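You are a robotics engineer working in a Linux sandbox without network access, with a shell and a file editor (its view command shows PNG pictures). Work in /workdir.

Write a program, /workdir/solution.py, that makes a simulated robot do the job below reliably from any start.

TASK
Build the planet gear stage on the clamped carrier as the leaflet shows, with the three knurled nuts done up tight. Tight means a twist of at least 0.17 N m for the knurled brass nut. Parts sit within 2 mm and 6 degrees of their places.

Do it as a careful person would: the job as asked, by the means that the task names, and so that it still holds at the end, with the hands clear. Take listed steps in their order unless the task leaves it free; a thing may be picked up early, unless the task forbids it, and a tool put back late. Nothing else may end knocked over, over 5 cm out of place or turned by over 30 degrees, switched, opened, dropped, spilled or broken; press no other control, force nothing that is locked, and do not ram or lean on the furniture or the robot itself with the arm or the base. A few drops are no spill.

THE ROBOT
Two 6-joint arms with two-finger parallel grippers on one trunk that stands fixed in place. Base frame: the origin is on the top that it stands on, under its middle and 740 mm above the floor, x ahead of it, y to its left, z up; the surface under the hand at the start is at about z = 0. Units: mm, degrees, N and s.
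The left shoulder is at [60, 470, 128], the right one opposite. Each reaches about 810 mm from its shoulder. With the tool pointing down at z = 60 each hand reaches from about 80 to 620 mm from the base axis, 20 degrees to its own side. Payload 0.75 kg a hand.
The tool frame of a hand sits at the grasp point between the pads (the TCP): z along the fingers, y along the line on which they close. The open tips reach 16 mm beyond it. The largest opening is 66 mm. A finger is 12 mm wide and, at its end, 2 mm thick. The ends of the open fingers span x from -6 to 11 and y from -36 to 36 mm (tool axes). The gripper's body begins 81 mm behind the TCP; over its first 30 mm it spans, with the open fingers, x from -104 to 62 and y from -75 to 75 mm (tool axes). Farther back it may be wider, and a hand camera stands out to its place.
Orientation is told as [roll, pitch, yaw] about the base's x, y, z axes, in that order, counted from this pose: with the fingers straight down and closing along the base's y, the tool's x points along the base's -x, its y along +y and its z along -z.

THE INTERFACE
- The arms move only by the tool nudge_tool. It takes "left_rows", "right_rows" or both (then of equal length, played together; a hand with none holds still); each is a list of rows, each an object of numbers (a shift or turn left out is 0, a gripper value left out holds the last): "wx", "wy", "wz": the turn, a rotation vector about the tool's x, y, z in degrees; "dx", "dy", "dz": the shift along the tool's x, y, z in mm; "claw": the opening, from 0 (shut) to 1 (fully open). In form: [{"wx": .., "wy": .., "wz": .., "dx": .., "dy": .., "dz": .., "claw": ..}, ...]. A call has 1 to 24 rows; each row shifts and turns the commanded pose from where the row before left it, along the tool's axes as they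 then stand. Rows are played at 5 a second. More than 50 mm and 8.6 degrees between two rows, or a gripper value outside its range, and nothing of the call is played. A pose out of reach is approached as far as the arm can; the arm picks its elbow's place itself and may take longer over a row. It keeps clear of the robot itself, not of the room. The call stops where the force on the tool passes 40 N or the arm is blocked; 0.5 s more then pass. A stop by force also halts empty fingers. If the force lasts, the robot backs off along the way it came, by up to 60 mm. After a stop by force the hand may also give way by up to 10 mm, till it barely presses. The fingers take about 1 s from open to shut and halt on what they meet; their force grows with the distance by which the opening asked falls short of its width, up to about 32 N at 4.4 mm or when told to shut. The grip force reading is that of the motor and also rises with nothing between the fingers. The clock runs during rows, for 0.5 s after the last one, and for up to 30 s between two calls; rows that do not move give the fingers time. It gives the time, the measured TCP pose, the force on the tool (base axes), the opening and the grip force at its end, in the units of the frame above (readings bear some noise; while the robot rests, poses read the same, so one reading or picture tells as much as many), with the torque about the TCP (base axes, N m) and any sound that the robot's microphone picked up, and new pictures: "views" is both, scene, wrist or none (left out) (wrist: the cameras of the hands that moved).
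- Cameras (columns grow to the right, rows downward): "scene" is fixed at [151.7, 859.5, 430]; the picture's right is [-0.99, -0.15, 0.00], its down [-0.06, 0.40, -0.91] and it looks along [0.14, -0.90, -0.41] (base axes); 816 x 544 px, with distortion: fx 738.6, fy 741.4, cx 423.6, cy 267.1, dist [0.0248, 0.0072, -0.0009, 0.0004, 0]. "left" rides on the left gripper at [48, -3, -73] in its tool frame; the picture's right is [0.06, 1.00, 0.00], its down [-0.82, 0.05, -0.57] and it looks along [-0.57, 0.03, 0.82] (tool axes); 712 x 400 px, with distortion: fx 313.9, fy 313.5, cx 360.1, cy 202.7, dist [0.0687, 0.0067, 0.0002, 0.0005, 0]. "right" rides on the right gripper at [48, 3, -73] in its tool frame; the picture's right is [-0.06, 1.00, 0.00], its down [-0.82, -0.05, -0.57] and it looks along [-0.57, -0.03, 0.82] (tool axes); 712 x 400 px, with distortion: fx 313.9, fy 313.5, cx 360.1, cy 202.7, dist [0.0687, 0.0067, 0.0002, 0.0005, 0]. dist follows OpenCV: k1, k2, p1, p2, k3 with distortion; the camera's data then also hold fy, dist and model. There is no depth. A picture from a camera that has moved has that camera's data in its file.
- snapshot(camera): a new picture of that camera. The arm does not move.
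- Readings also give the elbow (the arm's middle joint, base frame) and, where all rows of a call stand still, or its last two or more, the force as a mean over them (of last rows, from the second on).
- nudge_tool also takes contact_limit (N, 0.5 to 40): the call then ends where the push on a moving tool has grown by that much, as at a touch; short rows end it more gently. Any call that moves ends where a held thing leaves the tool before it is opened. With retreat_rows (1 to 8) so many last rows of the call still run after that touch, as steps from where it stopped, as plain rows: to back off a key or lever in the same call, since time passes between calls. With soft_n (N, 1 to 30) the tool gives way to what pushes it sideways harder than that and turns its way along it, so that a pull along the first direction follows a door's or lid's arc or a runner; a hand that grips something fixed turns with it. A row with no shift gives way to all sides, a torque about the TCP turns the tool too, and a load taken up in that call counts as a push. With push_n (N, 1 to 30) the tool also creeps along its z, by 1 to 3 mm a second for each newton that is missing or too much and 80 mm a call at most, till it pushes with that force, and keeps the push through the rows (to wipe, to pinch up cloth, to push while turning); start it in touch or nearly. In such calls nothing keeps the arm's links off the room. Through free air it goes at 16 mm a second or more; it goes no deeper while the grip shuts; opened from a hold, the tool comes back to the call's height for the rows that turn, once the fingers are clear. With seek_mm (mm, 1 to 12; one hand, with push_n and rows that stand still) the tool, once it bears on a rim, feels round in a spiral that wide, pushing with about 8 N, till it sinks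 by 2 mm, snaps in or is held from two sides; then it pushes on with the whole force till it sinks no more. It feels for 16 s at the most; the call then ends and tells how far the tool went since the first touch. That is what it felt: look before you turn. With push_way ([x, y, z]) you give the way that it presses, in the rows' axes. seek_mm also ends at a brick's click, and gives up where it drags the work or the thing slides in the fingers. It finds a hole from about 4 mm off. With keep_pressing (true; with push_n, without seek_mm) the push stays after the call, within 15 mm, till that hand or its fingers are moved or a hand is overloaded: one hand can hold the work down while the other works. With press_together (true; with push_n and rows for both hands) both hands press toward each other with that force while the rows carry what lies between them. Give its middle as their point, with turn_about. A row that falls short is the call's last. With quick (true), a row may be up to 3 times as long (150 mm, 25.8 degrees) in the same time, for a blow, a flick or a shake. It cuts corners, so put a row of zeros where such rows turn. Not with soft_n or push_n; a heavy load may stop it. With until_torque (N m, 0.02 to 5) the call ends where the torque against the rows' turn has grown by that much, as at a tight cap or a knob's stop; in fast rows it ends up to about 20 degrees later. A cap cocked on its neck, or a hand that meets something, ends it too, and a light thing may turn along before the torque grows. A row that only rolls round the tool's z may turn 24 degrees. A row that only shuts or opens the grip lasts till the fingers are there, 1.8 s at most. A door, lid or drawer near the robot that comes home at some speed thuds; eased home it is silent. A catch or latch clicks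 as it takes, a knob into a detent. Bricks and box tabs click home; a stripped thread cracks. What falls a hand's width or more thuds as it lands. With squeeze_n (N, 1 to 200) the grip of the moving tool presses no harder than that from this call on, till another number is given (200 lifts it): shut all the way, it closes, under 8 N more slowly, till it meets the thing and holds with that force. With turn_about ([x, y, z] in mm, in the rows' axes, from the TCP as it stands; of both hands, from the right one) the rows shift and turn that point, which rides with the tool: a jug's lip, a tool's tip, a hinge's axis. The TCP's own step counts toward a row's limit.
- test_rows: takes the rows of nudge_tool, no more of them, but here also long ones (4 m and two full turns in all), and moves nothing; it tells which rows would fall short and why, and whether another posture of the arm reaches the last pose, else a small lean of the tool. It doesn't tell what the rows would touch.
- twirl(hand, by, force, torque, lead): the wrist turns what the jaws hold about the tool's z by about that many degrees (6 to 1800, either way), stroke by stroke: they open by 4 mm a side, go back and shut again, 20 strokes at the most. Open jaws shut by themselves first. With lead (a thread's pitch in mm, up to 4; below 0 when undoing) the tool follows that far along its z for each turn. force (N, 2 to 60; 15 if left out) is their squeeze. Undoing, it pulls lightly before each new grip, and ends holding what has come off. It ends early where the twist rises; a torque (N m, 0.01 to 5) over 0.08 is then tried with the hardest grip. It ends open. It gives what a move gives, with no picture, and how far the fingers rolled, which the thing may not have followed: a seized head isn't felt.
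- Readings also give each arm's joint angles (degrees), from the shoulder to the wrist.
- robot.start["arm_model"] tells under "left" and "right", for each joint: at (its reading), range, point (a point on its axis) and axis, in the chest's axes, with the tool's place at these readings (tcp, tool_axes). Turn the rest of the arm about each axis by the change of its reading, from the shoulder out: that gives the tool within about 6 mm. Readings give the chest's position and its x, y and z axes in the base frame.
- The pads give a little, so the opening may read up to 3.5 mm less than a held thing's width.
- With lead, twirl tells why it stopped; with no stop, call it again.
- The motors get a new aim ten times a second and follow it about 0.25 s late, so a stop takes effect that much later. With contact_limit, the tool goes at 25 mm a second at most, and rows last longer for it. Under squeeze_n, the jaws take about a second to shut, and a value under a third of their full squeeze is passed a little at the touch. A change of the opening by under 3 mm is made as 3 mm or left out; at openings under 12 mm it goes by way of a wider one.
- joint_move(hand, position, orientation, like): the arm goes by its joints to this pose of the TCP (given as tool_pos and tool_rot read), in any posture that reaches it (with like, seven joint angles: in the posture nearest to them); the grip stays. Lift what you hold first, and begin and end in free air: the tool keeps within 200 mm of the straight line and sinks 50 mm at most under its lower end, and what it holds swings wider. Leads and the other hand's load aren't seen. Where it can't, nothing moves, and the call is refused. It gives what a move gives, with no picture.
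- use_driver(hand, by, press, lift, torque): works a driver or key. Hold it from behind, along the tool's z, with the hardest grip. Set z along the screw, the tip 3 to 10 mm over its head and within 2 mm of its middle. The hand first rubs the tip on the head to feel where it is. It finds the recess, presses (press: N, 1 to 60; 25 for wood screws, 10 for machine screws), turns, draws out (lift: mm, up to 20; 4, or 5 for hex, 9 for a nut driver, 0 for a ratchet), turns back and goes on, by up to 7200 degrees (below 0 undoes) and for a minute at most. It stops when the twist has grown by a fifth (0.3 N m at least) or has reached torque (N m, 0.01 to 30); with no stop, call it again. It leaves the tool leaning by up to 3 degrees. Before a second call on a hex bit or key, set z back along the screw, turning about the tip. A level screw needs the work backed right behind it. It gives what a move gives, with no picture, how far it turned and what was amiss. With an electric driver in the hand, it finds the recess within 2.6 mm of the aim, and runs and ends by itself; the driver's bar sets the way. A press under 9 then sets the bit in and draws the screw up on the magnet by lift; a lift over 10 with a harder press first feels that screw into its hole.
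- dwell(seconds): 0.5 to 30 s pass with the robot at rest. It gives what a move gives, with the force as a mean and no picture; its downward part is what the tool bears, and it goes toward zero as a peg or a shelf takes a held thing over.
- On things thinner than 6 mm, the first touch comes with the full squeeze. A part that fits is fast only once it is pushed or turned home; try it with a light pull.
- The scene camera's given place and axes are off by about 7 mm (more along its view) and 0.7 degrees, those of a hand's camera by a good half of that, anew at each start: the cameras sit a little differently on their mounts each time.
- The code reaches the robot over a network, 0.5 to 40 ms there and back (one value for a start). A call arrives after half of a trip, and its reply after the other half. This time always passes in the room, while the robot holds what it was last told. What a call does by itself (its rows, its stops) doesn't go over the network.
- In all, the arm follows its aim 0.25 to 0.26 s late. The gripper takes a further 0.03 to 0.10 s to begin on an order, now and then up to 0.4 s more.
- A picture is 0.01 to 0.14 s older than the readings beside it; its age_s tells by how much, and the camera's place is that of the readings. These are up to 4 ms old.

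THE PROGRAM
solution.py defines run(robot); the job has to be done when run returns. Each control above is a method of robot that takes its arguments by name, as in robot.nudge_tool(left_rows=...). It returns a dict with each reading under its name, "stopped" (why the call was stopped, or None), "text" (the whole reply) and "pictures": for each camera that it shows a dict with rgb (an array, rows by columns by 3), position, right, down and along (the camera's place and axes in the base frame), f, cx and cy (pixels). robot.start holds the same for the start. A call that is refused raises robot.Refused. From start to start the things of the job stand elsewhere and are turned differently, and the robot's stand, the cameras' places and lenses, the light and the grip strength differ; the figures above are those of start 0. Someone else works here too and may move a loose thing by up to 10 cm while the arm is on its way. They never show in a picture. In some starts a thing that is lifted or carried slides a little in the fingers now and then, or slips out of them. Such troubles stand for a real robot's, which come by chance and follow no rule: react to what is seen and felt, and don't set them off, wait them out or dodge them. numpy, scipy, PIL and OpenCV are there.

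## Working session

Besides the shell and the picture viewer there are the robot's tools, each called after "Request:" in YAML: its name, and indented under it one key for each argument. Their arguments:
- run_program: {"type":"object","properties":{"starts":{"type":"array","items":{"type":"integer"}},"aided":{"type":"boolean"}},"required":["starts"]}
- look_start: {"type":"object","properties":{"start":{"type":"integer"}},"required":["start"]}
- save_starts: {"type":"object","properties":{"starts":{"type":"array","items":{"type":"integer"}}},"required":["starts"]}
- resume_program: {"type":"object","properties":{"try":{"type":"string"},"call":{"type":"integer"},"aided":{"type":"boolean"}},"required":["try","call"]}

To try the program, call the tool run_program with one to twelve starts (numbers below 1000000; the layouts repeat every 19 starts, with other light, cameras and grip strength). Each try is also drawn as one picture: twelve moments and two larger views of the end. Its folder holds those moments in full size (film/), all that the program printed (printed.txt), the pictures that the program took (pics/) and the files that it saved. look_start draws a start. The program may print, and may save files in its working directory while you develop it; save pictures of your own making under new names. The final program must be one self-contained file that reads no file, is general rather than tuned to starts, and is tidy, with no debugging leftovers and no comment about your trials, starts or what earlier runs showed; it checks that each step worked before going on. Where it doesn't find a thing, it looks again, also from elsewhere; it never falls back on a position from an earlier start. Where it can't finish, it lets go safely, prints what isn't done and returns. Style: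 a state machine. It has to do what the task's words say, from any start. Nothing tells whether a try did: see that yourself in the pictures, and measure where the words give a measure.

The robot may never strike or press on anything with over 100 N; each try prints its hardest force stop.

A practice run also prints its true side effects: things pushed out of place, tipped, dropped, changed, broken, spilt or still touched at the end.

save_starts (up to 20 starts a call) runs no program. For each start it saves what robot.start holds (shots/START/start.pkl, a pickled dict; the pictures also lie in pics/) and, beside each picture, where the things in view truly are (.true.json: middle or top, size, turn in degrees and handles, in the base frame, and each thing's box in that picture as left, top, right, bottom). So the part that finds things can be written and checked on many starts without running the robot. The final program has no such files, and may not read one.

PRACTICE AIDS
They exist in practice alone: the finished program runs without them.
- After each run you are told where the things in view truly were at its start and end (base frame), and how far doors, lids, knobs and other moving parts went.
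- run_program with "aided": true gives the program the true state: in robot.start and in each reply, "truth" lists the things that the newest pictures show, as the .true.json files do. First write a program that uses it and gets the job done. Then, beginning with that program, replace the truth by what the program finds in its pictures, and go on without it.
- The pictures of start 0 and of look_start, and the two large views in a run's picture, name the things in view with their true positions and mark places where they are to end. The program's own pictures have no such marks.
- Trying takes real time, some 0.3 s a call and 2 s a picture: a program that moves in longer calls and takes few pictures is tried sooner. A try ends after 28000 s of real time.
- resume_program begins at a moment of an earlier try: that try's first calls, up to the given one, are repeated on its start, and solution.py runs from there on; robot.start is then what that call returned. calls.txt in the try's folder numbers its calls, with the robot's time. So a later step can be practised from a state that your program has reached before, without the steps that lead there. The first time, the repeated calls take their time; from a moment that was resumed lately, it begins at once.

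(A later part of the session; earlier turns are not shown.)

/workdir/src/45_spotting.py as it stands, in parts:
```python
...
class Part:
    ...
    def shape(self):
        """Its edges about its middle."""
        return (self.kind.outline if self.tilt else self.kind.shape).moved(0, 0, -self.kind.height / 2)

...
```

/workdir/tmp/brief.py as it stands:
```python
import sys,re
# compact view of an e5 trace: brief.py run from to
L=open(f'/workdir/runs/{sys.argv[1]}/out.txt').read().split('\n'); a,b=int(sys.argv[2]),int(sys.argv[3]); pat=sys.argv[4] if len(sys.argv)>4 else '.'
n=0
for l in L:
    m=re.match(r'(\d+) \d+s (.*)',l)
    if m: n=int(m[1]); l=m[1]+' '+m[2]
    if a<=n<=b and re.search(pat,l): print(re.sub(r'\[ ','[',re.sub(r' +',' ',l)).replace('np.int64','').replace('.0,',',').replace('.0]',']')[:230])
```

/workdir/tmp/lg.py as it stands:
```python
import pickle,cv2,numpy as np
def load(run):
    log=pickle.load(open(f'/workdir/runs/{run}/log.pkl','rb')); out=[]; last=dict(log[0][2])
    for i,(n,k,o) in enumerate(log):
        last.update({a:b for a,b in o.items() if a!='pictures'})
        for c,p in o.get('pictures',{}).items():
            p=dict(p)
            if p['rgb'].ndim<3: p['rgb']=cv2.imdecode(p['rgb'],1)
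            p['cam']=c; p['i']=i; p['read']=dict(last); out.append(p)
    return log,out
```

```bash
cd /workdir; python tmp/brief.py 020_start116 0 9999 'DROP|EXAM|SETBACK|GAVE|RECOV|PLAN|STOP|SET |Trace' | cut -c1-200
```

```text
32 PLAN pin left cost 0.3 at [241.9 141.2] tilt 0 score 3.63 lean 0 span 10 
39 DROPPED pin [257.4 -12.7 136.7]
39 SETBACK 1 it slipped from the fingers at [257.4 -12.7 136.7]
45 EXAMINED pin 0 heading 0 [308.7 138.6 19.5] level 0.0 score 0.53 truly [([264, 59, 15], 90, -159.0)]
49 EXAMINED pin 90 heading 111 [260.6 59.1 15. ] level 10.0 score 0.83 truly [([264, 59, 15], 90, -159.0)]
49 PLAN pin right cost 18.9 at [260.6 59.1] tilt 90 score 2.00 lean 32 span 10 -> [184. -240.] tilt 6 lean 52
66 SETBACK 2 it could not be stood up at [181.2 -230.7 72.1]
66 SET 5.75 [184. -240.]
69 EXAMINED pin 0 heading 0 [178.7 -235.7 19.5] level 0.0 score 0.48 truly []
73 EXAMINED pin 90 heading 92 [451.9 -111.9 12.7] level 7.7 score 0.55 truly []
79 EXAMINED pin 66 heading 10 [149.6 -20.1 12.5] level 0.0 score 0.01 truly []
82 EXAMINED pin 45 heading 117 [397.7 -73.5 17.3] level 0.0 score 0.33 truly []
84 EXAMINED pin 0 heading 0 [370.3 -285.9 19.5] level 0.0 score 0.41 truly []
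87 EXAMINED pin 83 heading 88 [488.9 -312.4 40. ] level 32.7 score 0.05 truly []
90 EXAMINED pin 0 heading 0 [182.5 -110.5 19.5] level 0.0 score 0.33 truly []
92 EXAMINED pin 51 heading 117 [348.8 -206.5 46.6] level 30.5 score 0.07 truly []
94 EXAMINED pin 132 heading 88 [285. -163.4 16.8] level 0.0 score 0.38 truly []
96 EXAMINED pin 0 heading 0 [286.1 -102.9 19.5] level 0.0 score 0.30 truly []
98 EXAMINED pin 0 heading 0 [179.2 58.6 19.5] level 0.0 score 0.34 truly []
102 EXAMINED pin 90 heading 92 [454.5 -120.8 5. ] level 0.0 score 0.65 truly []
102 PLAN pin right cost 48.4 at [454.5 -120.8] tilt 90 score 2.00 lean 24 span 39 -> [376. -368.] tilt 90 lean 24
111 SETBACK 3 the fingers did not close on it at [465.6 -138.5 17.8]
111 PLAN pin right cost 48.8 at [454.5 -120.8] tilt 90 score 2.00 lean 12 span 39 -> [376. -368.] tilt 90 lean 12
114 SETBACK 4 it was not where it had been seen at [454.7 -121.2 124. ]
117 EXAMINED pin 0 heading 0 [371. -291.5 19.5] level 0.0 score 0.36 truly []
119 EXAMINED pin 0 heading 0 [179.3 -235. 19.5] level 0.0 score 0.76 truly []
119 PLAN pin right cost 0.0 at [179.3 -235. ] tilt 0 score 2.00 lean 0 span 10 
125 DROPPED pin [260. -23.5 135.9]
125 SETBACK 1 it slipped from the fingers at [260. -23.5 135.9]
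130 PLAN bush right cost 6.8 at [94.5 3.8] tilt 0 score 4.25 lean 28 span 15 -> [184. -176.] tilt 0 lean 28
137 DROPPED bush [188.1 -175.4 86.2]
137 SETBACK 1 it slipped from the fingers at [188.1 -175.4 86.2]
145 EXAMINED bush 0 heading 0 [182.3 -199.7 9.5] level 0.0 score 0.81 truly []
145 PLAN bush right cost 0.1 at [182.3 -199.7] tilt 0 score 2.00 lean 0 span 15 
153 DROPPED bush [261.1 -21.4 100.1]
153 SETBACK 1 it slipped from the fingers at [261.1 -21.4 100.1]
159 SETBACK 2 it was not seen in its place at [262.7 -18. 105.1]
163 EXAMINED bush 101 heading 2 [464. 2. 9.3] level 0.0 score 0.85 truly [([465, -3, 9], 102, -88.0)]
163 PLAN bush right cost 32.5 at [464. 2.] tilt 101 score 2.00 lean 48 span 22 -> [376. -368.] tilt 101 lean 48
168 SETBACK 3 the right hand cannot reach [449. -4. 17.] at [455.1 2.9 15.8]
170 PLAN bush right cost 33.4 at [464. 2.] tilt 101 score 2.00 lean 48 span 22 -> [376. -368.] tilt 101 lean 48
189 SETBACK 4 it could not be stood up at [383.7 -372.8 59.6]
189 SET 101 [376. -368.]
192 EXAMINED bush 101 heading 106 [374.5 -356.7 9.3] level 0.0 score 0.83 truly [([372, -361, 9], 102, 14.0)]
192 PLAN bush right cost 7.4 at [374.5 -356.7] tilt 101 score 2.00 lean 40 span 22 -> [376. -368.] tilt 20 lean 41
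205 SETBACK 5 it could not be stood up at [374.7 -364. 66.1]
205 SET 19.57 [376. -368.]
208 EXAMINED bush 0 heading 0 [374. -362.2 9.5] level 0.0 score 0.79 truly []
208 PLAN bush right cost 0.1 at [374. -362.2] tilt 0 score 2.00 lean 0 span 15 
213 RECOVERED ALL bush
218 SETBACK 6 it could not be set down so that a hand can fit it at [379.3 -366.7 63.2]
218 SET 0 [376. -368.]
218 PLAN nut right cost 0.0 at [344.3 -168.3] tilt 0 score 11.02 lean 0 span 24 
225 DROPPED nut [304.1 -99.3 126.9]
225 SETBACK 1 it slipped from the fingers at [304.1 -99.3 126.9]
231 EXAMINED nut 180 heading 0 [351. -206.7 11. ] level 0.0 score 0.77 truly [([351, -210, 11], 180, 15.0)]
231 PLAN nut right cost 22.1 at [351. -206.7] tilt 180 score 2.00 lean 48 span 24 -> [376. -432.] tilt 90 lean 42
242 SETBACK 2 it could not be stood up at [382.9 -440.4 58.9]
242 SET 90 [376. -432.]
245 EXAMINED nut 90 heading 111 [377.6 -432.3 11.8] level 0.0 score 0.74 truly [([373, -435, 12], 90, 20.0)]
245 PLAN nut right cost 7.1 at [377.6 -432.3] tilt 90 score 2.00 lean 36 span 24 -> [376. -432.] tilt 12 lean 42
256 SETBACK 3 it could not be stood up at [369.1 -437.7 62.7]
256 SET 12.08 [376. -432.]
259 EXAMINED nut 0 heading 0 [369.2 -430.9 11. ] level 0.0 score 0.82 truly []
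259 PLAN nut right cost 0.0 at [369.2 -430.9] tilt 0 score 2.00 lean 0 span 24 
266 DROPPED nut [244.5 -0.5 104.2]
266 SETBACK 1 it slipped from the fingers at [244.5 -0.5 104.2]
403 PLAN sun right cost 0.0 at [238.4 -330.2] tilt 0 score 2.88 lean 0 span 10 
410 DROPPED sun [236.9 -61.8 154.9]
410 SETBACK 1 it slipped from the fingers at [236.9 -61.8 154.9]
416 EXAMINED sun 90 heading 30 [261.2 -131.5 13. ] level 0.0 score 0.82 truly [([262, -133, 14], 90, -61.0)]
416 PLAN sun right cost 28.0 at [261.2 -131.5] tilt 90 score 2.00 lean 12 span 54 -> [344. -176.] tilt 90 lean 12
427 SETBACK 2 it could not be stood up at [342.3 -175.5 55.8]
427 SET 90 [344. -176.]
430 EXAMINED sun 90 heading -58 [343.6 -176.6 13. ] level 0.0 score 0.86 truly [([344, -177, 13], 90, -150.0)]
430 PLAN sun right cost 7.1 at [343.6 -176.6] tilt 90 score 2.00 lean 40 span 26 -> [344. -176.] tilt 0 lean 50
445 SETBACK 3 it could not be stood up at [353.7 -182.4 88.5]
445 SET 0 [344. -176.]
448 EXAMINED sun 90 heading -57 [366.1 -216.3 13. ] level 0.0 score 0.81 truly [([367, -218, 14], 90, 29.0)]
448 PLAN sun right cost 11.0 at [366.1 -216.3] tilt 90 score 2.00 lean 28 span 26 -> [376. -176.] tilt 4 lean 58
458 SETBACK 4 it could not be stood up at [372.3 -172.5 90.2]
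458 SET 4.20 [376. -176.]
462 EXAMINED sun 0 heading 0 [373.4 -174.3 27. ] level 0.0 score 0.74 truly [([375, -177, 27], 0, 127.0)]
462 PLAN sun right cost 0.0 at [373.4 -174.3] tilt 0 score 2.00 lean 0 span 10 
468 DROPPED sun [242.4 -31. 154.4]
468 SETBACK 1 it slipped from the fingers at [242.4 -31. 154.4]
474 EXAMINED sun 107 heading 21 [346.5 -76.5 12.7] level 0.0 score 0.72 truly [([347, -79, 13], 108, 107.0)]
474 PLAN sun right cost 20.7 at [346.5 -76.5] tilt 107 score 2.00 lean 12 span 26 -> [344. -176.] tilt 90 lean 5
486 SETBACK 2 it could not be stood up at [353.5 -189.4 58.4]
486 SET 90 [344. -176.]
489 EXAMINED sun 90 heading -57 [340.8 -173.9 13. ] level 0.0 score 0.86 truly [([341, -175, 13], 90, 30.0)]
489 PLAN sun right cost 7.1 at [340.8 -173.9] tilt 90 score 2.00 lean 40 span 26 -> [344. -176.] tilt 0 lean 50
505 SETBACK 3 it could not be stood up at [349.5 -181.5 85.2]
505 SET 0 [344. -176.]
508 EXAMINED sun 0 heading 0 [342.6 -177.1 27. ] level 0.0 score 0.76 truly [([343, -179, 27], 0, -126.0)]
508 PLAN sun right cost 0.0 at [342.6 -177.1] tilt 0 score 2.00 lean 0 span 10 
513 RECOVERED ALL sun
518 SETBACK 4 it could not be set down so that a hand can fit it at [343.2 -175.2 95.6]
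518 SET 0 [344. -176.]
518 PLAN planet right cost 0.0 at [327.3 -44.5] tilt 0 score 14.08 lean 0 span 33 
526 DROPPED planet [258. -20.3 91.2]
526 SETBACK 1 it slipped from the fingers at [258. -20.3 91.2]
529 PLAN bearing right cost 0.2 at [388.4 -73.5] tilt 0 score 14.31 lean 0 span 26 
537 DROPPED bearing [236.3 -20.6 101. ]
537 SETBACK 1 it slipped from the fingers at [236.3 -20.6 101. ]
543 SETBACK 2 it was not seen in its place at [236.9 -17.7 101.9]
548 EXAMINED bearing 111 heading -6 [492.2 20.6 13.6] level 0.0 score 0.53 truly [([234, -24, 28], 180, -123.0)]
552 EXAMINED bearing 90 heading 3 [481.5 -9.6 13. ] level 0.0 score 0.65 truly [([234, -24, 28], 180, -123.0)]
552 PLAN bearing left cost 34.3 at [481.5 -9.6] tilt 90 score 2.00 lean 56 span 26 -> [376. 16.] tilt 29 lean 5
558 SETBACK 3 it was not where it had been seen at [462.9 2.5 46.5]
558 PLAN bearing right cost 34.6 at [481.5 -9.6] tilt 90 score 2.00 lean 56 span 26 -> [408. -112.] tilt 29 lean 5
572 SETBACK 4 the fingers did not close on it at [399.1 -6.5 18.2]
572 PLAN bearing right cost 34.3 at [481.5 -9.6] tilt 90 score 2.00 lean 56 span 26 -> [408. -112.] tilt 29 lean 5
575 SETBACK 5 it was not where it had been seen at [363.3 -15.2 57.8]
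575 PLAN bearing right cost 34.3 at [481.5 -9.6] tilt 90 score 2.00 lean 56 span 26 -> [408. -112.] tilt 29 lean 5
578 SETBACK 6 it was not where it had been seen at [363.8 -15.7 58. ]
578 PLAN bearing right cost 34.3 at [481.5 -9.6] tilt 90 score 2.00 lean 56 span 26 -> [408. -112.] tilt 29 lean 5
582 SETBACK 7 it was not where it had been seen at [457.9 14.6 47.8]
582 PLAN bearing left cost 36.5 at [481.5 -9.6] tilt 90 score 2.00 lean 44 span 26 -> [376. 16.] tilt 29 lean 17
593 SETBACK 8 the fingers did not close on it at [471. -2.6 15.1]
598 EXAMINED bearing 100 heading -4 [300.7 266. 25.2] level 11.8 score 0.53 truly [([234, -24, 28], 180, -123.0)]
602 EXAMINED bearing 83 heading 2 [318.1 148.2 13.4] level 0.0 score 0.52 truly [([234, -24, 28], 180, -123.0)]
606 EXAMINED bearing 0 heading 0 [268.7 42.5 4. ] level 0.0 score 0.22 truly [([234, -24, 28], 180, -123.0)]
610 EXAMINED bearing 79 heading 70 [266.6 -101.7 13.5] level 0.0 score 0.55 truly [([234, -24, 28], 180, -123.0)]
613 EXAMINED bearing 90 heading 3 [173.5 -39.9 23. ] level 10.0 score 0.70 truly [([234, -24, 28], 180, -123.0)]
613 PLAN bearing right cost 34.7 at [173.5 -39.9] tilt 90 score 2.00 lean 8 span 26 -> [408. -112.] tilt 29 lean 53
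616 SETBACK 9 it was not where it had been seen at [165.7 -38.3 147. ]
616 PLAN bearing left cost 36.1 at [173.5 -39.9] tilt 90 score 2.00 lean 8 span 26 -> [216. 272.] tilt 29 lean 53
618 SETBACK 10 it was not where it had been seen at [166. -39.7 143.7]
623 EXAMINED bearing 90 heading 162 [228.7 -103.8 23. ] level 10.0 score 0.50 truly [([234, -24, 28], 180, -123.0)]
629 EXAMINED bearing 0 heading 0 [306.7 156.7 12.9] level 8.9 score 0.25 truly [([234, -24, 28], 180, -123.0)]
633 EXAMINED bearing 97 heading -2 [300. 265.6 24.6] level 11.2 score 0.52 truly [([234, -24, 28], 180, -123.0)]
639 EXAMINED bearing 45 heading 15 [508.1 369.4 25.6] level 13.6 score 0.58 truly [([234, -24, 28], 180, -123.0)]
639 PLAN bearing left cost 8.6 at [508.1 369.4] tilt 45 score 2.00 lean 4 span 26 -> [440. 304.] tilt 29 lean 12
643 STOP stopped in row 4 (left hand): the force on the tool passed its limit at 40 N (the readings are from after the []
643 SETBACK 11 the left arm was stopped on its way down at [499.2 371.6 85.7]
645 PLAN bearing left cost 8.8 at [508.1 369.4] tilt 45 score 2.00 lean 0 span 24 -> [440. 304.] tilt 29 lean 16
648 STOP stopped in row 4 (left hand): the force on the tool passed its limit at 40 N (the readings are from after the []
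648 SETBACK 12 the left arm was stopped on its way down at [517.6 367.6 86.5]
650 PLAN bearing left cost 9.2 at [508.1 369.4] tilt 45 score 2.00 lean 0 span 24 -> [440. 304.] tilt 29 lean 16
653 STOP stopped in row 4 (left hand): the force on the tool passed its limit at 40 N (the readings are from after the []
653 SETBACK 13 the left arm was stopped on its way down at [531. 363.6 87.1]
655 PLAN bearing left cost 9.2 at [508.1 369.4] tilt 45 score 2.00 lean 4 span 26 -> [440. 304.] tilt 29 lean 12
656 SETBACK 14 the left hand cannot reach [519. 371. 64.] at [543.9 378.7 138.3]
656 GAVE UP bearing
656 PLAN ring right cost 1.2 at [77.3 -267.8] tilt 0 score 3.72 lean 0 span 12 
665 DROPPED ring [221.5 -69. 102.8]
665 SETBACK 1 it slipped from the fingers at [221.5 -69. 102.8]
670 PLAN plate right cost 0.2 at [457.1 -309.7] tilt 0 score 8.04 lean 0 span 32 
676 DROPPED plate [249.3 -79.6 124.8]
676 SETBACK 1 it slipped from the fingers at [249.3 -79.6 124.8]
682 EXAMINED plate 0 heading -40 [268.9 -162.8 17.9] level 9.4 score 0.30 truly [([258, -169, 27], 30, -133.0)]
686 EXAMINED plate 0 heading -1 [232.5 34.9 18.5] level 10.0 score 0.43 truly [([258, -169, 27], 30, -133.0)]
693 EXAMINED plate 0 heading 21 [725.6 -516.6 8.5] level 0.0 score 0.13 truly [([258, -169, 27], 30, -133.0)]
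700 EXAMINED plate 0 heading -59 [-67. 11.6 8.5] level 0.0 score 0.34 truly [([258, -169, 27], 30, -133.0)]
707 EXAMINED plate 0 heading -9 [526.1 426.3 8.5] level 0.0 score 0.19 truly [([258, -169, 27], 30, -133.0)]
711 EXAMINED plate 0 heading 40 [539.4 406.5 8.5] level 0.0 score 0.25 truly [([258, -169, 27], 30, -133.0)]
718 EXAMINED plate 0 heading 30 [618.1 198. 24.4] level 15.9 score 0.20 truly [([258, -169, 27], 30, -133.0)]
724 NOPLAN plate []
724 SETBACK 7 it was not found at [240.5 36.4 247.2]
731 EXAMINED plate 0 heading 20 [627.8 159.1 8.5] level 0.0 score 0.21 truly [([258, -169, 27], 30, -133.0)]
737 EXAMINED plate 0 heading -49 [505.2 460.2 15.1] level 6.6 score 0.16 truly [([258, -169, 27], 30, -133.0)]
743 EXAMINED plate 0 heading 19 [242.4 18.6 33.9] level 25.4 score 0.35 truly [([258, -169, 27], 30, -133.0)]
748 EXAMINED plate 0 heading -29 [272.2 -120.4 38.8] level 30.3 score 0.29 truly [([258, -169, 27], 30, -133.0)]
754 EXAMINED plate 0 heading -42 [260.5 -168.9 8.5] level 0.0 score 0.38 truly [([258, -169, 27], 30, -133.0)]
759 EXAMINED plate 0 heading 30 [208.2 -91.8 8.5] level 0.0 score 0.29 truly [([258, -169, 27], 30, -133.0)]
762 EXAMINED plate 0 heading 59 [210.5 -20.4 8.5] level 0.0 score 0.00 truly [([258, -169, 27], 30, -133.0)]
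765 EXAMINED plate 0 heading -50 [263.1 -168.3 8.5] level 0.0 score 0.42 truly [([258, -169, 27], 30, -133.0)]
770 EXAMINED plate 0 heading -59 [710.2 -398.1 19.4] level 10.9 score 0.11 truly [([258, -169, 27], 30, -133.0)]
777 EXAMINED plate 0 heading 40 [653.3 -167.3 8.5] level 0.0 score 0.25 truly [([258, -169, 27], 30, -133.0)]
783 EXAMINED plate 0 heading 10 [243.4 -109.7 47.3] level 38.8 score 0.26 truly [([258, -169, 27], 30, -133.0)]
787 EXAMINED plate 0 heading -41 [260.7 -165.1 8.5] level 0.0 score 0.36 truly [([258, -169, 27], 30, -133.0)]
796 EXAMINED plate 0 heading -51 [532.3 399.7 24.5] level 16.0 score 0.20 truly [([258, -169, 27], 30, -133.0)]
796 NOPLAN plate []
796 SETBACK 13 it was not found at [556.1 484.8 95.9]
803 EXAMINED plate 0 heading -21 [618.6 179. 21.1] level 12.6 score 0.19 truly [([258, -169, 27], 30, -133.0)]
807 EXAMINED plate 0 heading -40 [513.4 404.3 20.3] level 11.8 score 0.19 truly [([258, -169, 27], 30, -133.0)]
812 EXAMINED plate 0 heading -50 [268.8 -164.4 21.7] level 13.2 score 0.30 truly [([258, -169, 27], 30, -133.0)]
818 EXAMINED plate 0 heading 32 [663.7 -182.6 8.5] level 0.0 score 0.24 truly [([258, -169, 27], 30, -133.0)]
827 EXAMINED plate 0 heading 20 [-85.6 29.6 8.5] level 0.0 score 0.33 truly [([258, -169, 27], 30, -133.0)]
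831 EXAMINED plate 0 heading -10 [535.7 -146.7 25.7] level 17.2 score 0.34 truly [([258, -169, 27], 30, -133.0)]
841 EXAMINED plate 0 heading -11 [534.6 445.6 8.5] level 0.0 score 0.20 truly [([258, -169, 27], 30, -133.0)]
856 EXAMINED plate 0 heading 0 [529. -129.2 28.9] level 20.4 score 0.38 truly [([258, -169, 27], 30, -133.0)]
856 NOPLAN plate []
856 SETBACK 19 it was not found at [457.3 -185.2 92.6]
856 GAVE UP plate
```

```bash
cd /workdir && python tmp/brief.py 020_start119 0 9999 'DROP|EXAM|SETBACK|GAVE|RECOV|PLAN|STOP|SET |Trace' | cut -c1-200
```

```text
30 PLAN pin left cost 0.4 at [411.8 161.1] tilt 0 score 3.76 lean 0 span 10 
36 DROPPED pin [314.6 28.6 140.2]
36 SETBACK 1 it slipped from the fingers at [314.6 28.6 140.2]
42 SETBACK 2 it was not seen in its place at [317. 25.9 138.8]
45 EXAMINED pin 90 heading 81 [388.7 74.3 5. ] level 0.0 score 0.76 truly [([389, 70, 5], 90, -8.0)]
45 PLAN pin left cost 20.2 at [388.7 74.3] tilt 90 score 2.00 lean 0 span 39 -> [408. 368.] tilt 90 lean 0
57 SETBACK 3 it could not be stood up at [415. 366.3 60.1]
57 SET 90 [408. 368.]
60 EXAMINED pin 90 heading 93 [407.2 366.6 5. ] level 0.0 score 0.73 truly [([413, 363, 5], 90, -180.0)]
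60 PLAN pin left cost 7.2 at [407.2 366.6] tilt 90 score 2.00 lean 40 span 10 -> [408. 368.] tilt 0 lean 50
72 SETBACK 4 it could not be stood up at [410. 383.3 76.6]
72 SET 0 [408. 368.]
75 EXAMINED pin 0 heading 0 [410. 369.6 19.5] level 0.0 score 0.73 truly [([414, 365, 20], 180, -34.0)]
75 PLAN pin left cost 0.0 at [410. 369.6] tilt 0 score 2.00 lean 0 span 10 
81 DROPPED pin [310.6 38.9 138.3]
81 SETBACK 1 it slipped from the fingers at [310.6 38.9 138.3]
87 EXAMINED pin 90 heading 172 [251.2 160.1 5. ] level 0.0 score 0.77 truly [([254, 159, 5], 90, -99.0)]
87 PLAN pin left cost 8.3 at [251.2 160.1] tilt 90 score 2.00 lean 32 span 10 -> [248. 240.] tilt 0 lean 58
97 SETBACK 2 it could not be stood up at [257.3 245.7 76.7]
97 SET 0 [248. 240.]
100 EXAMINED pin 0 heading 0 [248. 241.8 19.5] level 0.0 score 0.67 truly []
100 PLAN pin left cost 0.0 at [248. 241.8] tilt 0 score 2.00 lean 0 span 10 
105 RECOVERED ALL pin
110 SETBACK 3 it could not be set down so that a hand can fit it at [252.6 238.9 81.5]
110 SET 0 [248. 240.]
110 PLAN bush right cost 0.6 at [370.4 -163.2] tilt 0 score 4.33 lean 0 span 15 
118 DROPPED bush [331.3 -32.6 124.1]
118 SETBACK 1 it slipped from the fingers at [331.3 -32.6 124.1]
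124 EXAMINED bush 0 heading 0 [345.5 -80. 9.5] level 0.0 score 0.80 truly []
124 PLAN bush right cost 0.2 at [345.5 -80. ] tilt 0 score 2.00 lean 0 span 15 
132 DROPPED bush [311.3 28.3 94.6]
132 SETBACK 1 it slipped from the fingers at [311.3 28.3 94.6]
135 PLAN nut right cost 1.8 at [140.7 -127.3] tilt 0 score 2.80 lean 8 span 24 
138 SETBACK 1 it was not where it had been seen at [139.6 -121.9 48.1]
138 PLAN nut right cost 4.3 at [72.8 -309.5] tilt 0 score 1.13 lean 16 span 24 
146 DROPPED nut [301.8 46.6 96.7]
146 SETBACK 1 it slipped from the fingers at [301.8 46.6 96.7]
152 SETBACK 2 it was not seen in its place at [305.1 50. 100.4]
159 EXAMINED nut 90 heading 153 [469.3 -97.6 11.8] level 0.0 score 0.76 truly [([467, -101, 12], 90, -117.0)]
159 PLAN nut left cost 7.7 at [469.3 -97.6] tilt 90 score 2.00 lean 48 span 24 -> [408. 144.] tilt 12 lean 30
175 SETBACK 3 it could not be stood up at [407.1 137. 54.5]
175 SET 12.08 [408. 144.]
179 EXAMINED nut 0 heading 0 [406.3 140.5 11. ] level 0.0 score 0.88 truly []
179 PLAN nut left cost 0.3 at [406.3 140.5] tilt 0 score 2.00 lean 0 span 24 
187 NO DROP
187 RECOVERED ALL nut
192 SETBACK 4 it could not be set down so that a hand can fit it at [280.6 175.6 64. ]
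192 SET 0 [280. 176.]
192 PLAN sun right cost 0.5 at [440.5 -294.9] tilt 0 score 2.27 lean 0 span 10 
200 DROPPED sun [288.6 29. 157.3]
200 SETBACK 1 it slipped from the fingers at [288.6 29. 157.3]
206 SETBACK 2 it was not seen in its place at [291.1 35.7 151.2]
211 EXAMINED sun 90 heading -96 [282.2 195.3 13. ] level 0.0 score 0.66 truly [([263, 172, 13], 108, -107.0)]
211 PLAN sun left cost 10.3 at [282.2 195.3] tilt 90 score 2.00 lean 32 span 26 -> [344. 400.] tilt 4 lean 54
224 SETBACK 3 it could not be stood up at [353.1 405.7 89.7]
224 SET 4.20 [344. 400.]
227 EXAMINED sun 0 heading 0 [371.5 387.4 52. ] level 25.0 score 0.05 truly [([345, 520, 14], 90, 87.0)]
229 EXAMINED sun 90 heading 177 [336.6 522.6 13. ] level 0.0 score 0.79 truly [([345, 520, 14], 90, 87.0)]
229 PLAN sun left cost 9.6 at [336.6 522.6] tilt 90 score 2.00 lean 32 span 26 -> [344. 528.] tilt 4 lean 54
236 SETBACK 4 it slipped from the fingers at [308.3 508.7 63.7]
243 EXAMINED sun 90 heading -154 [347.1 519.9 13. ] level 0.0 score 0.72 truly [([355, 518, 14], 90, 116.0)]
243 PLAN sun left cost 9.5 at [347.1 519.9] tilt 90 score 2.00 lean 28 span 26 -> [344. 528.] tilt 4 lean 58
256 SETBACK 5 it could not be stood up at [347.1 521.3 84.3]
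256 SET 4.20 [344. 528.]
259 EXAMINED sun 0 heading 0 [342. 526.4 27. ] level 0.0 score 0.77 truly [([349, 523, 27], 0, 17.0)]
259 PLAN sun left cost 0.0 at [342. 526.4] tilt 0 score 2.00 lean 0 span 10 
265 DROPPED sun [285.3 26.9 154.1]
265 SETBACK 1 it slipped from the fingers at [285.3 26.9 154.1]
271 SETBACK 2 it was not seen in its place at [286.1 21.9 152. ]
274 EXAMINED sun 90 heading -92 [283.7 198.2 13. ] level 0.0 score 0.53 truly [([290, -26, 36], 115, 169.0)]
276 EXAMINED sun 90 heading -176 [302.4 108.4 13. ] level 0.0 score 0.41 truly [([290, -26, 36], 115, 169.0)]
278 EXAMINED sun 124 heading -70 [299.7 -35.7 19.2] level 0.0 score 0.40 truly [([290, -26, 36], 115, 169.0)]
280 EXAMINED sun 0 heading 0 [233.2 112.2 27. ] level 0.0 score 0.26 truly [([290, -26, 36], 115, 169.0)]
282 EXAMINED sun 0 heading 0 [362.5 208.7 27. ] level 0.0 score 0.30 truly [([290, -26, 36], 115, 169.0)]
284 EXAMINED sun 0 heading 0 [335.3 56.8 37. ] level 10.0 score 0.00 truly [([290, -26, 36], 115, 169.0)]
288 EXAMINED sun 76 heading -98 [271.3 -27.4 39.3] level 22.6 score 0.42 truly [([290, -26, 36], 115, 169.0)]
293 EXAMINED sun 124 heading -54 [518. -75.1 26.2] level 6.9 score 0.59 truly [([290, -26, 36], 115, 169.0)]
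293 PLAN sun right cost 67.3 at [518. -75.1] tilt 124 score 2.00 lean 24 span 50 -> [440. -304.] tilt 107 lean 29
303 SETBACK 3 the fingers did not close on it at [523. -54.8 32.8]
309 EXAMINED sun 90 heading -120 [312.7 -44.2 13. ] level 0.0 score 0.49 truly [([290, -26, 36], 115, 169.0)]
311 EXAMINED sun 0 heading 0 [410.2 -231.5 27. ] level 0.0 score 0.33 truly [([290, -26, 36], 115, 169.0)]
318 EXAMINED sun 90 heading 177 [640.4 284.9 13. ] level 0.0 score 0.67 truly [([290, -26, 36], 115, 169.0)]
318 PLAN sun left cost 47.1 at [640.4 284.9] tilt 90 score 2.00 lean 40 span 26 -> [440. 336.] tilt 0 lean 50
321 STOP stopped in row 7 (left hand): the force on the tool passed its limit at 44 N (the readings are from after the []
321 SETBACK 4 the left arm was stopped on its way at [579.8 276.8 62.2]
323 PLAN sun left cost 48.4 at [640.4 284.9] tilt 90 score 2.00 lean 36 span 26 -> [440. 336.] tilt 0 lean 54
326 STOP stopped in row 6 (left hand): the force on the tool passed its limit at 45 N (the readings are from after the []
326 SETBACK 5 the left arm was stopped on its way at [582.7 281.2 80.9]
328 PLAN sun left cost 48.6 at [640.4 284.9] tilt 90 score 2.00 lean 40 span 26 -> [440. 336.] tilt 0 lean 50
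332 STOP stopped in row 6 (left hand): the force on the tool passed its limit at 40 N (the readings are from after the []
332 SETBACK 6 the left arm was stopped on its way at [574.2 271.7 66.6]
334 PLAN sun left cost 50.8 at [640.4 284.9] tilt 90 score 2.00 lean 36 span 26 -> [440. 336.] tilt 0 lean 54
337 STOP stopped in row 5 (left hand): the force on the tool passed its limit at 46 N (the readings are from after the []
337 SETBACK 7 the left arm was stopped on its way at [583.4 281.6 82.9]
339 PLAN sun left cost 51.0 at [640.4 284.9] tilt 90 score 2.00 lean 28 span 26 -> [440. 336.] tilt 4 lean 58
342 STOP stopped in row 6 (left hand): the force on the tool passed its limit at 58 N (the readings are from after the []
342 SETBACK 8 the left arm was stopped on its way at [584.3 279.3 76.2]
344 PLAN sun left cost 53.1 at [640.4 284.9] tilt 90 score 2.00 lean 44 span 26 -> [504. 336.] tilt 0 lean 46
347 STOP stopped in row 6 (left hand): the force on the tool passed its limit at 48 N (the readings are from after the []
347 SETBACK 9 the left arm was stopped on its way at [584.2 279.4 83.3]
349 PLAN sun left cost 53.4 at [640.4 284.9] tilt 90 score 2.00 lean 48 span 26 -> [472. 400.] tilt 0 lean 42
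352 SETBACK 10 the left hand cannot reach [743. 281. 49.] at [513. 290.5 73.8]
354 PLAN sun left cost 53.4 at [640.4 284.9] tilt 90 score 2.00 lean 48 span 26 -> [472. 400.] tilt 0 lean 42
356 SETBACK 11 the left hand cannot reach [742. 284. 49.] at [512.7 290.3 74.3]
358 PLAN sun left cost 53.4 at [640.4 284.9] tilt 90 score 2.00 lean 48 span 26 -> [472. 400.] tilt 0 lean 42
361 STOP stopped in row 7 (left hand): the force on the tool passed its limit at 40 N (the readings are from after the []
361 SETBACK 12 the left arm was stopped on its way at [590. 300.8 67.4]
363 PLAN sun left cost 53.3 at [640.4 284.9] tilt 90 score 2.00 lean 48 span 26 -> [472. 400.] tilt 0 lean 42
366 STOP stopped in row 11 (left hand): the force on the tool passed its limit at 50 N (the readings are from after the []
366 SETBACK 13 the left arm was stopped on its way at [667.4 301.4 80. ]
368 PLAN sun left cost 53.4 at [640.4 284.9] tilt 90 score 2.00 lean 48 span 26 -> [472. 400.] tilt 0 lean 42
370 SETBACK 14 the left hand cannot reach [740. 252. 49.] at [512.6 289.2 71.6]
370 GAVE UP sun
370 PLAN planet left cost 0.0 at [409.6 67.8] tilt 0 score 11.55 lean 0 span 33 
378 DROPPED planet [321.2 29.2 114.2]
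378 SETBACK 1 it slipped from the fingers at [321.2 29.2 114.2]
384 SETBACK 2 it was not seen in its place at [322.2 28.8 116.9]
388 EXAMINED planet 0 heading 0 [389.8 69.7 8. ] level 0.0 score 0.88 truly []
388 PLAN planet left cost 0.0 at [389.8 69.7] tilt 0 score 2.00 lean 0 span 33 
394 RECOVERED ALL planet
399 SETBACK 3 it could not be set down so that a hand can fit it at [438.7 77.1 48.3]
399 SET 0 [440. 80.]
399 PLAN bearing right cost 1.3 at [126.9 -306.4] tilt 0 score 3.03 lean 0 span 26 
407 DROPPED bearing [283.2 15.2 112.3]
407 SETBACK 1 it slipped from the fingers at [283.2 15.2 112.3]
414 EXAMINED bearing 0 heading 0 [240.8 -98.7 4. ] level 0.0 score 0.81 truly [([239, -102, 4], 0, 57.0)]
414 PLAN bearing right cost 1.4 at [240.8 -98.7] tilt 0 score 2.00 lean 0 span 26 
420 RECOVERED ALL bearing
425 SETBACK 2 it could not be set down so that a hand can fit it at [409. -110.7 52.4]
425 SET 0 [408. -112.]
425 PLAN ring right cost 0.1 at [278.9 -157.3] tilt 0 score 7.42 lean 0 span 12 
432 DROPPED ring [270.4 -86.9 119. ]
432 SETBACK 1 it slipped from the fingers at [270.4 -86.9 119. ]
436 PLAN ring right cost 0.1 at [283.5 -152.9] tilt 0 score 0.61 lean 0 span 12 
442 RECOVERED ALL ring
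447 SETBACK 2 it could not be set down so that a hand can fit it at [474.1 -289.1 63.2]
447 SET 0 [472. -336.]
447 PLAN plate right cost 0.2 at [292. -320.4] tilt 0 score 3.41 lean 0 span 32 
456 DROPPED plate [288. 29.8 96.7]
456 SETBACK 1 it slipped from the fingers at [288. 29.8 96.7]
462 SETBACK 2 it was not seen in its place at [289.4 32. 104.1]
467 EXAMINED plate 0 heading 0 [302.7 38.7 18.5] level 10.0 score 0.00 truly [([282, 33, 69], 13, 47.0)]
469 EXAMINED plate 0 heading -40 [317.2 -32.4 10.1] level 1.6 score 0.25 truly [([282, 33, 69], 13, 47.0)]
474 EXAMINED plate 0 heading -0 [309.5 84.9 18.5] level 10.0 score 0.33 truly [([282, 33, 69], 13, 47.0)]
482 EXAMINED plate 0 heading 40 [552. 509.1 8.5] level 0.0 score 0.20 truly [([282, 33, 69], 13, 47.0)]
485 EXAMINED plate 0 heading 29 [553.1 453.8 8.5] level 0.0 score 0.25 truly [([282, 33, 69], 13, 47.0)]
488 EXAMINED plate 0 heading 50 [549. 456.7 21.1] level 12.6 score 0.18 truly [([282, 33, 69], 13, 47.0)]
493 EXAMINED plate 0 heading 0 [257.8 -30.6 12.2] level 3.7 score 0.27 truly [([282, 33, 69], 13, 47.0)]
499 EXAMINED plate 0 heading 30 [748.3 147.3 8.5] level 0.0 score 0.23 truly [([282, 33, 69], 13, 47.0)]
503 EXAMINED plate 0 heading 40 [305.5 47.7 18.5] level 10.0 score 0.51 truly [([282, 33, 69], 13, 47.0)]
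505 EXAMINED plate 0 heading 50 [262.3 -24.2 25.2] level 16.7 score 0.32 truly [([282, 33, 69], 13, 47.0)]
508 EXAMINED plate 0 heading -30 [361.4 231.3 8.5] level 0.0 score 0.26 truly [([282, 33, 69], 13, 47.0)]
508 NOPLAN plate []
508 SETBACK 8 it was not found at [374.4 299.4 100.2]
515 EXAMINED plate 0 heading 0 [707.3 194.5 8.5] level 0.0 score 0.27 truly [([282, 33, 69], 13, 47.0)]
519 EXAMINED plate 0 heading -11 [271.8 -25.7 8.5] level 0.0 score 0.28 truly [([282, 33, 69], 13, 47.0)]
521 EXAMINED plate 0 heading 50 [312.7 80.9 18.5] level 10.0 score 0.37 truly [([282, 33, 69], 13, 47.0)]
524 EXAMINED plate 0 heading -31 [313.7 -33.1 8.5] level 0.0 score 0.28 truly [([282, 33, 69], 13, 47.0)]
527 EXAMINED plate 0 heading 51 [262.7 65.6 30. ] level 21.5 score 0.38 truly [([282, 33, 69], 13, 47.0)]
529 EXAMINED plate 0 heading 10 [269.3 14.7 18.5] level 10.0 score 0.00 truly [([282, 33, 69], 13, 47.0)]
531 EXAMINED plate 0 heading 20 [309.2 20.5 47.7] level 39.2 score 0.00 truly [([282, 33, 69], 13, 47.0)]
535 EXAMINED plate 0 heading 1 [565. 506.8 8.5] level 0.0 score 0.20 truly [([282, 33, 69], 13, 47.0)]
538 EXAMINED plate 0 heading 20 [549.7 461.1 16.5] level 8.0 score 0.22 truly [([282, 33, 69], 13, 47.0)]
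542 EXAMINED plate 0 heading 50 [549.3 456.5 21. ] level 12.5 score 0.19 truly [([282, 33, 69], 13, 47.0)]
548 STOP stopped in row 21 (right hand): the force on the tool passed its limit at 46 N (the readings are from after th []
548 SETBACK 9 the right arm was stopped on its way at [604.9 -190.3 141.8]
549 NOPLAN plate []
549 SETBACK 15 it was not found at [602.1 -188.4 138.2]
549 GAVE UP plate
```

```bash
cd /workdir && cat tmp/t7.py; cd tmp; python t7.py 2>&1 | cut -c1-220 | tail -30; ls ../runs | tr '\n' ' '
```

```text
from lg import load
import glob,os,numpy as np,pickle
for d in sorted(glob.glob('/workdir/runs/0*')):
    if not os.path.exists(d+'/log.pkl') or int(os.path.basename(d)[:3])<6: continue
    try: L=pickle.load(open(d+'/log.pkl','rb'))
    except Exception as e: print(d,e); continue
    lifts=0; tg=None; ev=[]; prev=None
    for i,(name,k,o) in enumerate(L):
        for h in('left','right'):
            rows=k.get(h+'_rows') or []
            if rows and any(r.get('claw')==0 for r in rows) and o[h+'_opening']>4: lifts+=1; tg=(o['t'],np.array(o[h+'_tool_pos']),o[h+'_opening'])
            if rows and 'left the tool' in str(o.get('stopped')) and tg: ev.append((lifts,round(tg[2]),'dt %.1f'%(o['t']-tg[0]),(np.array(o[h+'_tool_pos'])-tg[1]).round().tolist(),o['stopped'][:18],'t%.0f'%o['t']))
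    print(os.path.basename(d),lifts,ev if ev else '',end='; ' if not ev else '\n')
006_start0 9 ; 006_start10 8 ; 006_start13 9 ; 006_start4 9 ; 007_start0 1 ; 007_start4 1 ; 007_start6 1 ; 007_start9 1 ; 008_start0 12 [(10, 12, 'dt 5.0', [97.0, 142.0, 103.0], 'stopped in row 7 (', 't403')]
008_start4 7 [(7, 32, 'dt 2.1', [2.0, -1.0, 78.0], 'stopped in row 5 (', 't352')]
008_start6 4 ; 008_start9 12 [(11, 9, 'dt 2.1', [-4.0, -3.0, 81.0], 'stopped in row 6 (', 't410')]
009_start10 0 ; 009_start13 0 ; 010_start19 9 ; 010_start23 15 [(14, 22, 'dt 235.7', [-30.0, 285.0, 90.0], 'stopped in row 6 (', 't834'), (15, 22, 'dt 337.7', [116.0, 237.0, 87.0], 'stopped in row 6 (', 't1188')]
010_start25 7 ; 010_start28 1 ; 011_start23 16 ; 012_start96 0 ; 012_start97 0 ; 013_start100 0 ; 013_start102 0 ; 013_start106 0 ; 013_start108 0 ; 013_start110 0 ; 013_start112 0 ; 013_start113 0 ; 013_start98 0 ; 014_
015_start96 88 [(9, 22, 'dt 14.5', [-17.0, -2.0, 2.0], 'stopped in row 3 (', 't332'), (10, 22, 'dt 24.0', [15.0, -0.0, -1.0], 'stopped in row 3 (', 't368'), (11, 22, 'dt 23.0', [15.0, 1.0, -0.0], 'stopped in row 3 (', 't
016_start103 54 ; 017_start103 19 ; 018_start114 8 ; 018_start117 29 ; 018_start121 28 ; 018_start123 9 ; 019_start114 22 [(11, 9, 'dt 7.0', [-39.0, -0.0, 134.0], 'stopped in row 17 ', 't894')]
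019_start117 20 ; 019_start121 29 ; 019_start123 17 ; 020_start116 34 ; 020_start119 23 [(14, 8, 'dt 1.8', [8.0, -13.0, 43.0], 'stopped in row 4 (', 't642')]
002_start0 003_start0 003_start1 003_start10 003_start11 003_start14 003_start6 004_start0 004_start1 004_start10 004_start13 005_start0 005_start10 005_start13 005_start8 006_start0 006_start10 006_start13 006_start4 007_start0 007_start4 007_start6 007_start9 008_start0 008_start4 008_start6 008_start9 009_start10 009_start13 010_start19 010_start23 010_start25 010_start28 011_start23 012_start96 012_start97 013_start100 013_start102 013_start106 013_start108 013_start110 013_start112 013_start113 013_start98 014_start100 014_start106 014_start96 014_start97 015_start103 015_start96 016_start103 017_start103 018_start114 018_start117 018_start121 018_start123 019_start114 019_start117 019_start121 019_start123 020_start116 020_start119 
```

```bash
cd /workdir/tmp && rm -f a.png && cat > crops.py <<'E'
import sys,cv2,numpy as np
def crop(f,size=300,out=250):
    im=cv2.imread(f); m=((im[...,1]>200)&(im[...,0]<90)&(im[...,2]<90))|((im[...,2]>200)&(im[...,0]<70)&(im[...,1]<70))
    c=np.median(np.argwhere(m),0)[::-1] if m.any() else np.array(im.shape[1::-1])/2
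    return cv2.resize(cv2.getRectSubPix(im,(size,size),(float(c[0]),float(c[1]))),(out,out),interpolation=cv2.INTER_AREA)
T=[]
for a in sys.argv[1:]:
    run,ns=a.split(':')
    for n in ns.split(','):
        t=np.hstack([crop(f'/workdir/runs/{run}/ov/{int(n):04d}_{k}.jpg') for k in('top','side')]); cv2.putText(t,run[-3:]+':'+n,(4,16),0,.5,(0,255,255),1); T.append(t)
while len(T)%3: T.append(T[0]*0)
cv2.imwrite('/workdir/tmp/a.png',np.vstack([np.hstack(T[i:i+3]) for i in range(0,len(T),3)]))
E
python crops.py 020_start116:45,69,102,552,613,639 020_start119:211,293,318,288,274,503
```

```text
(no output)
```

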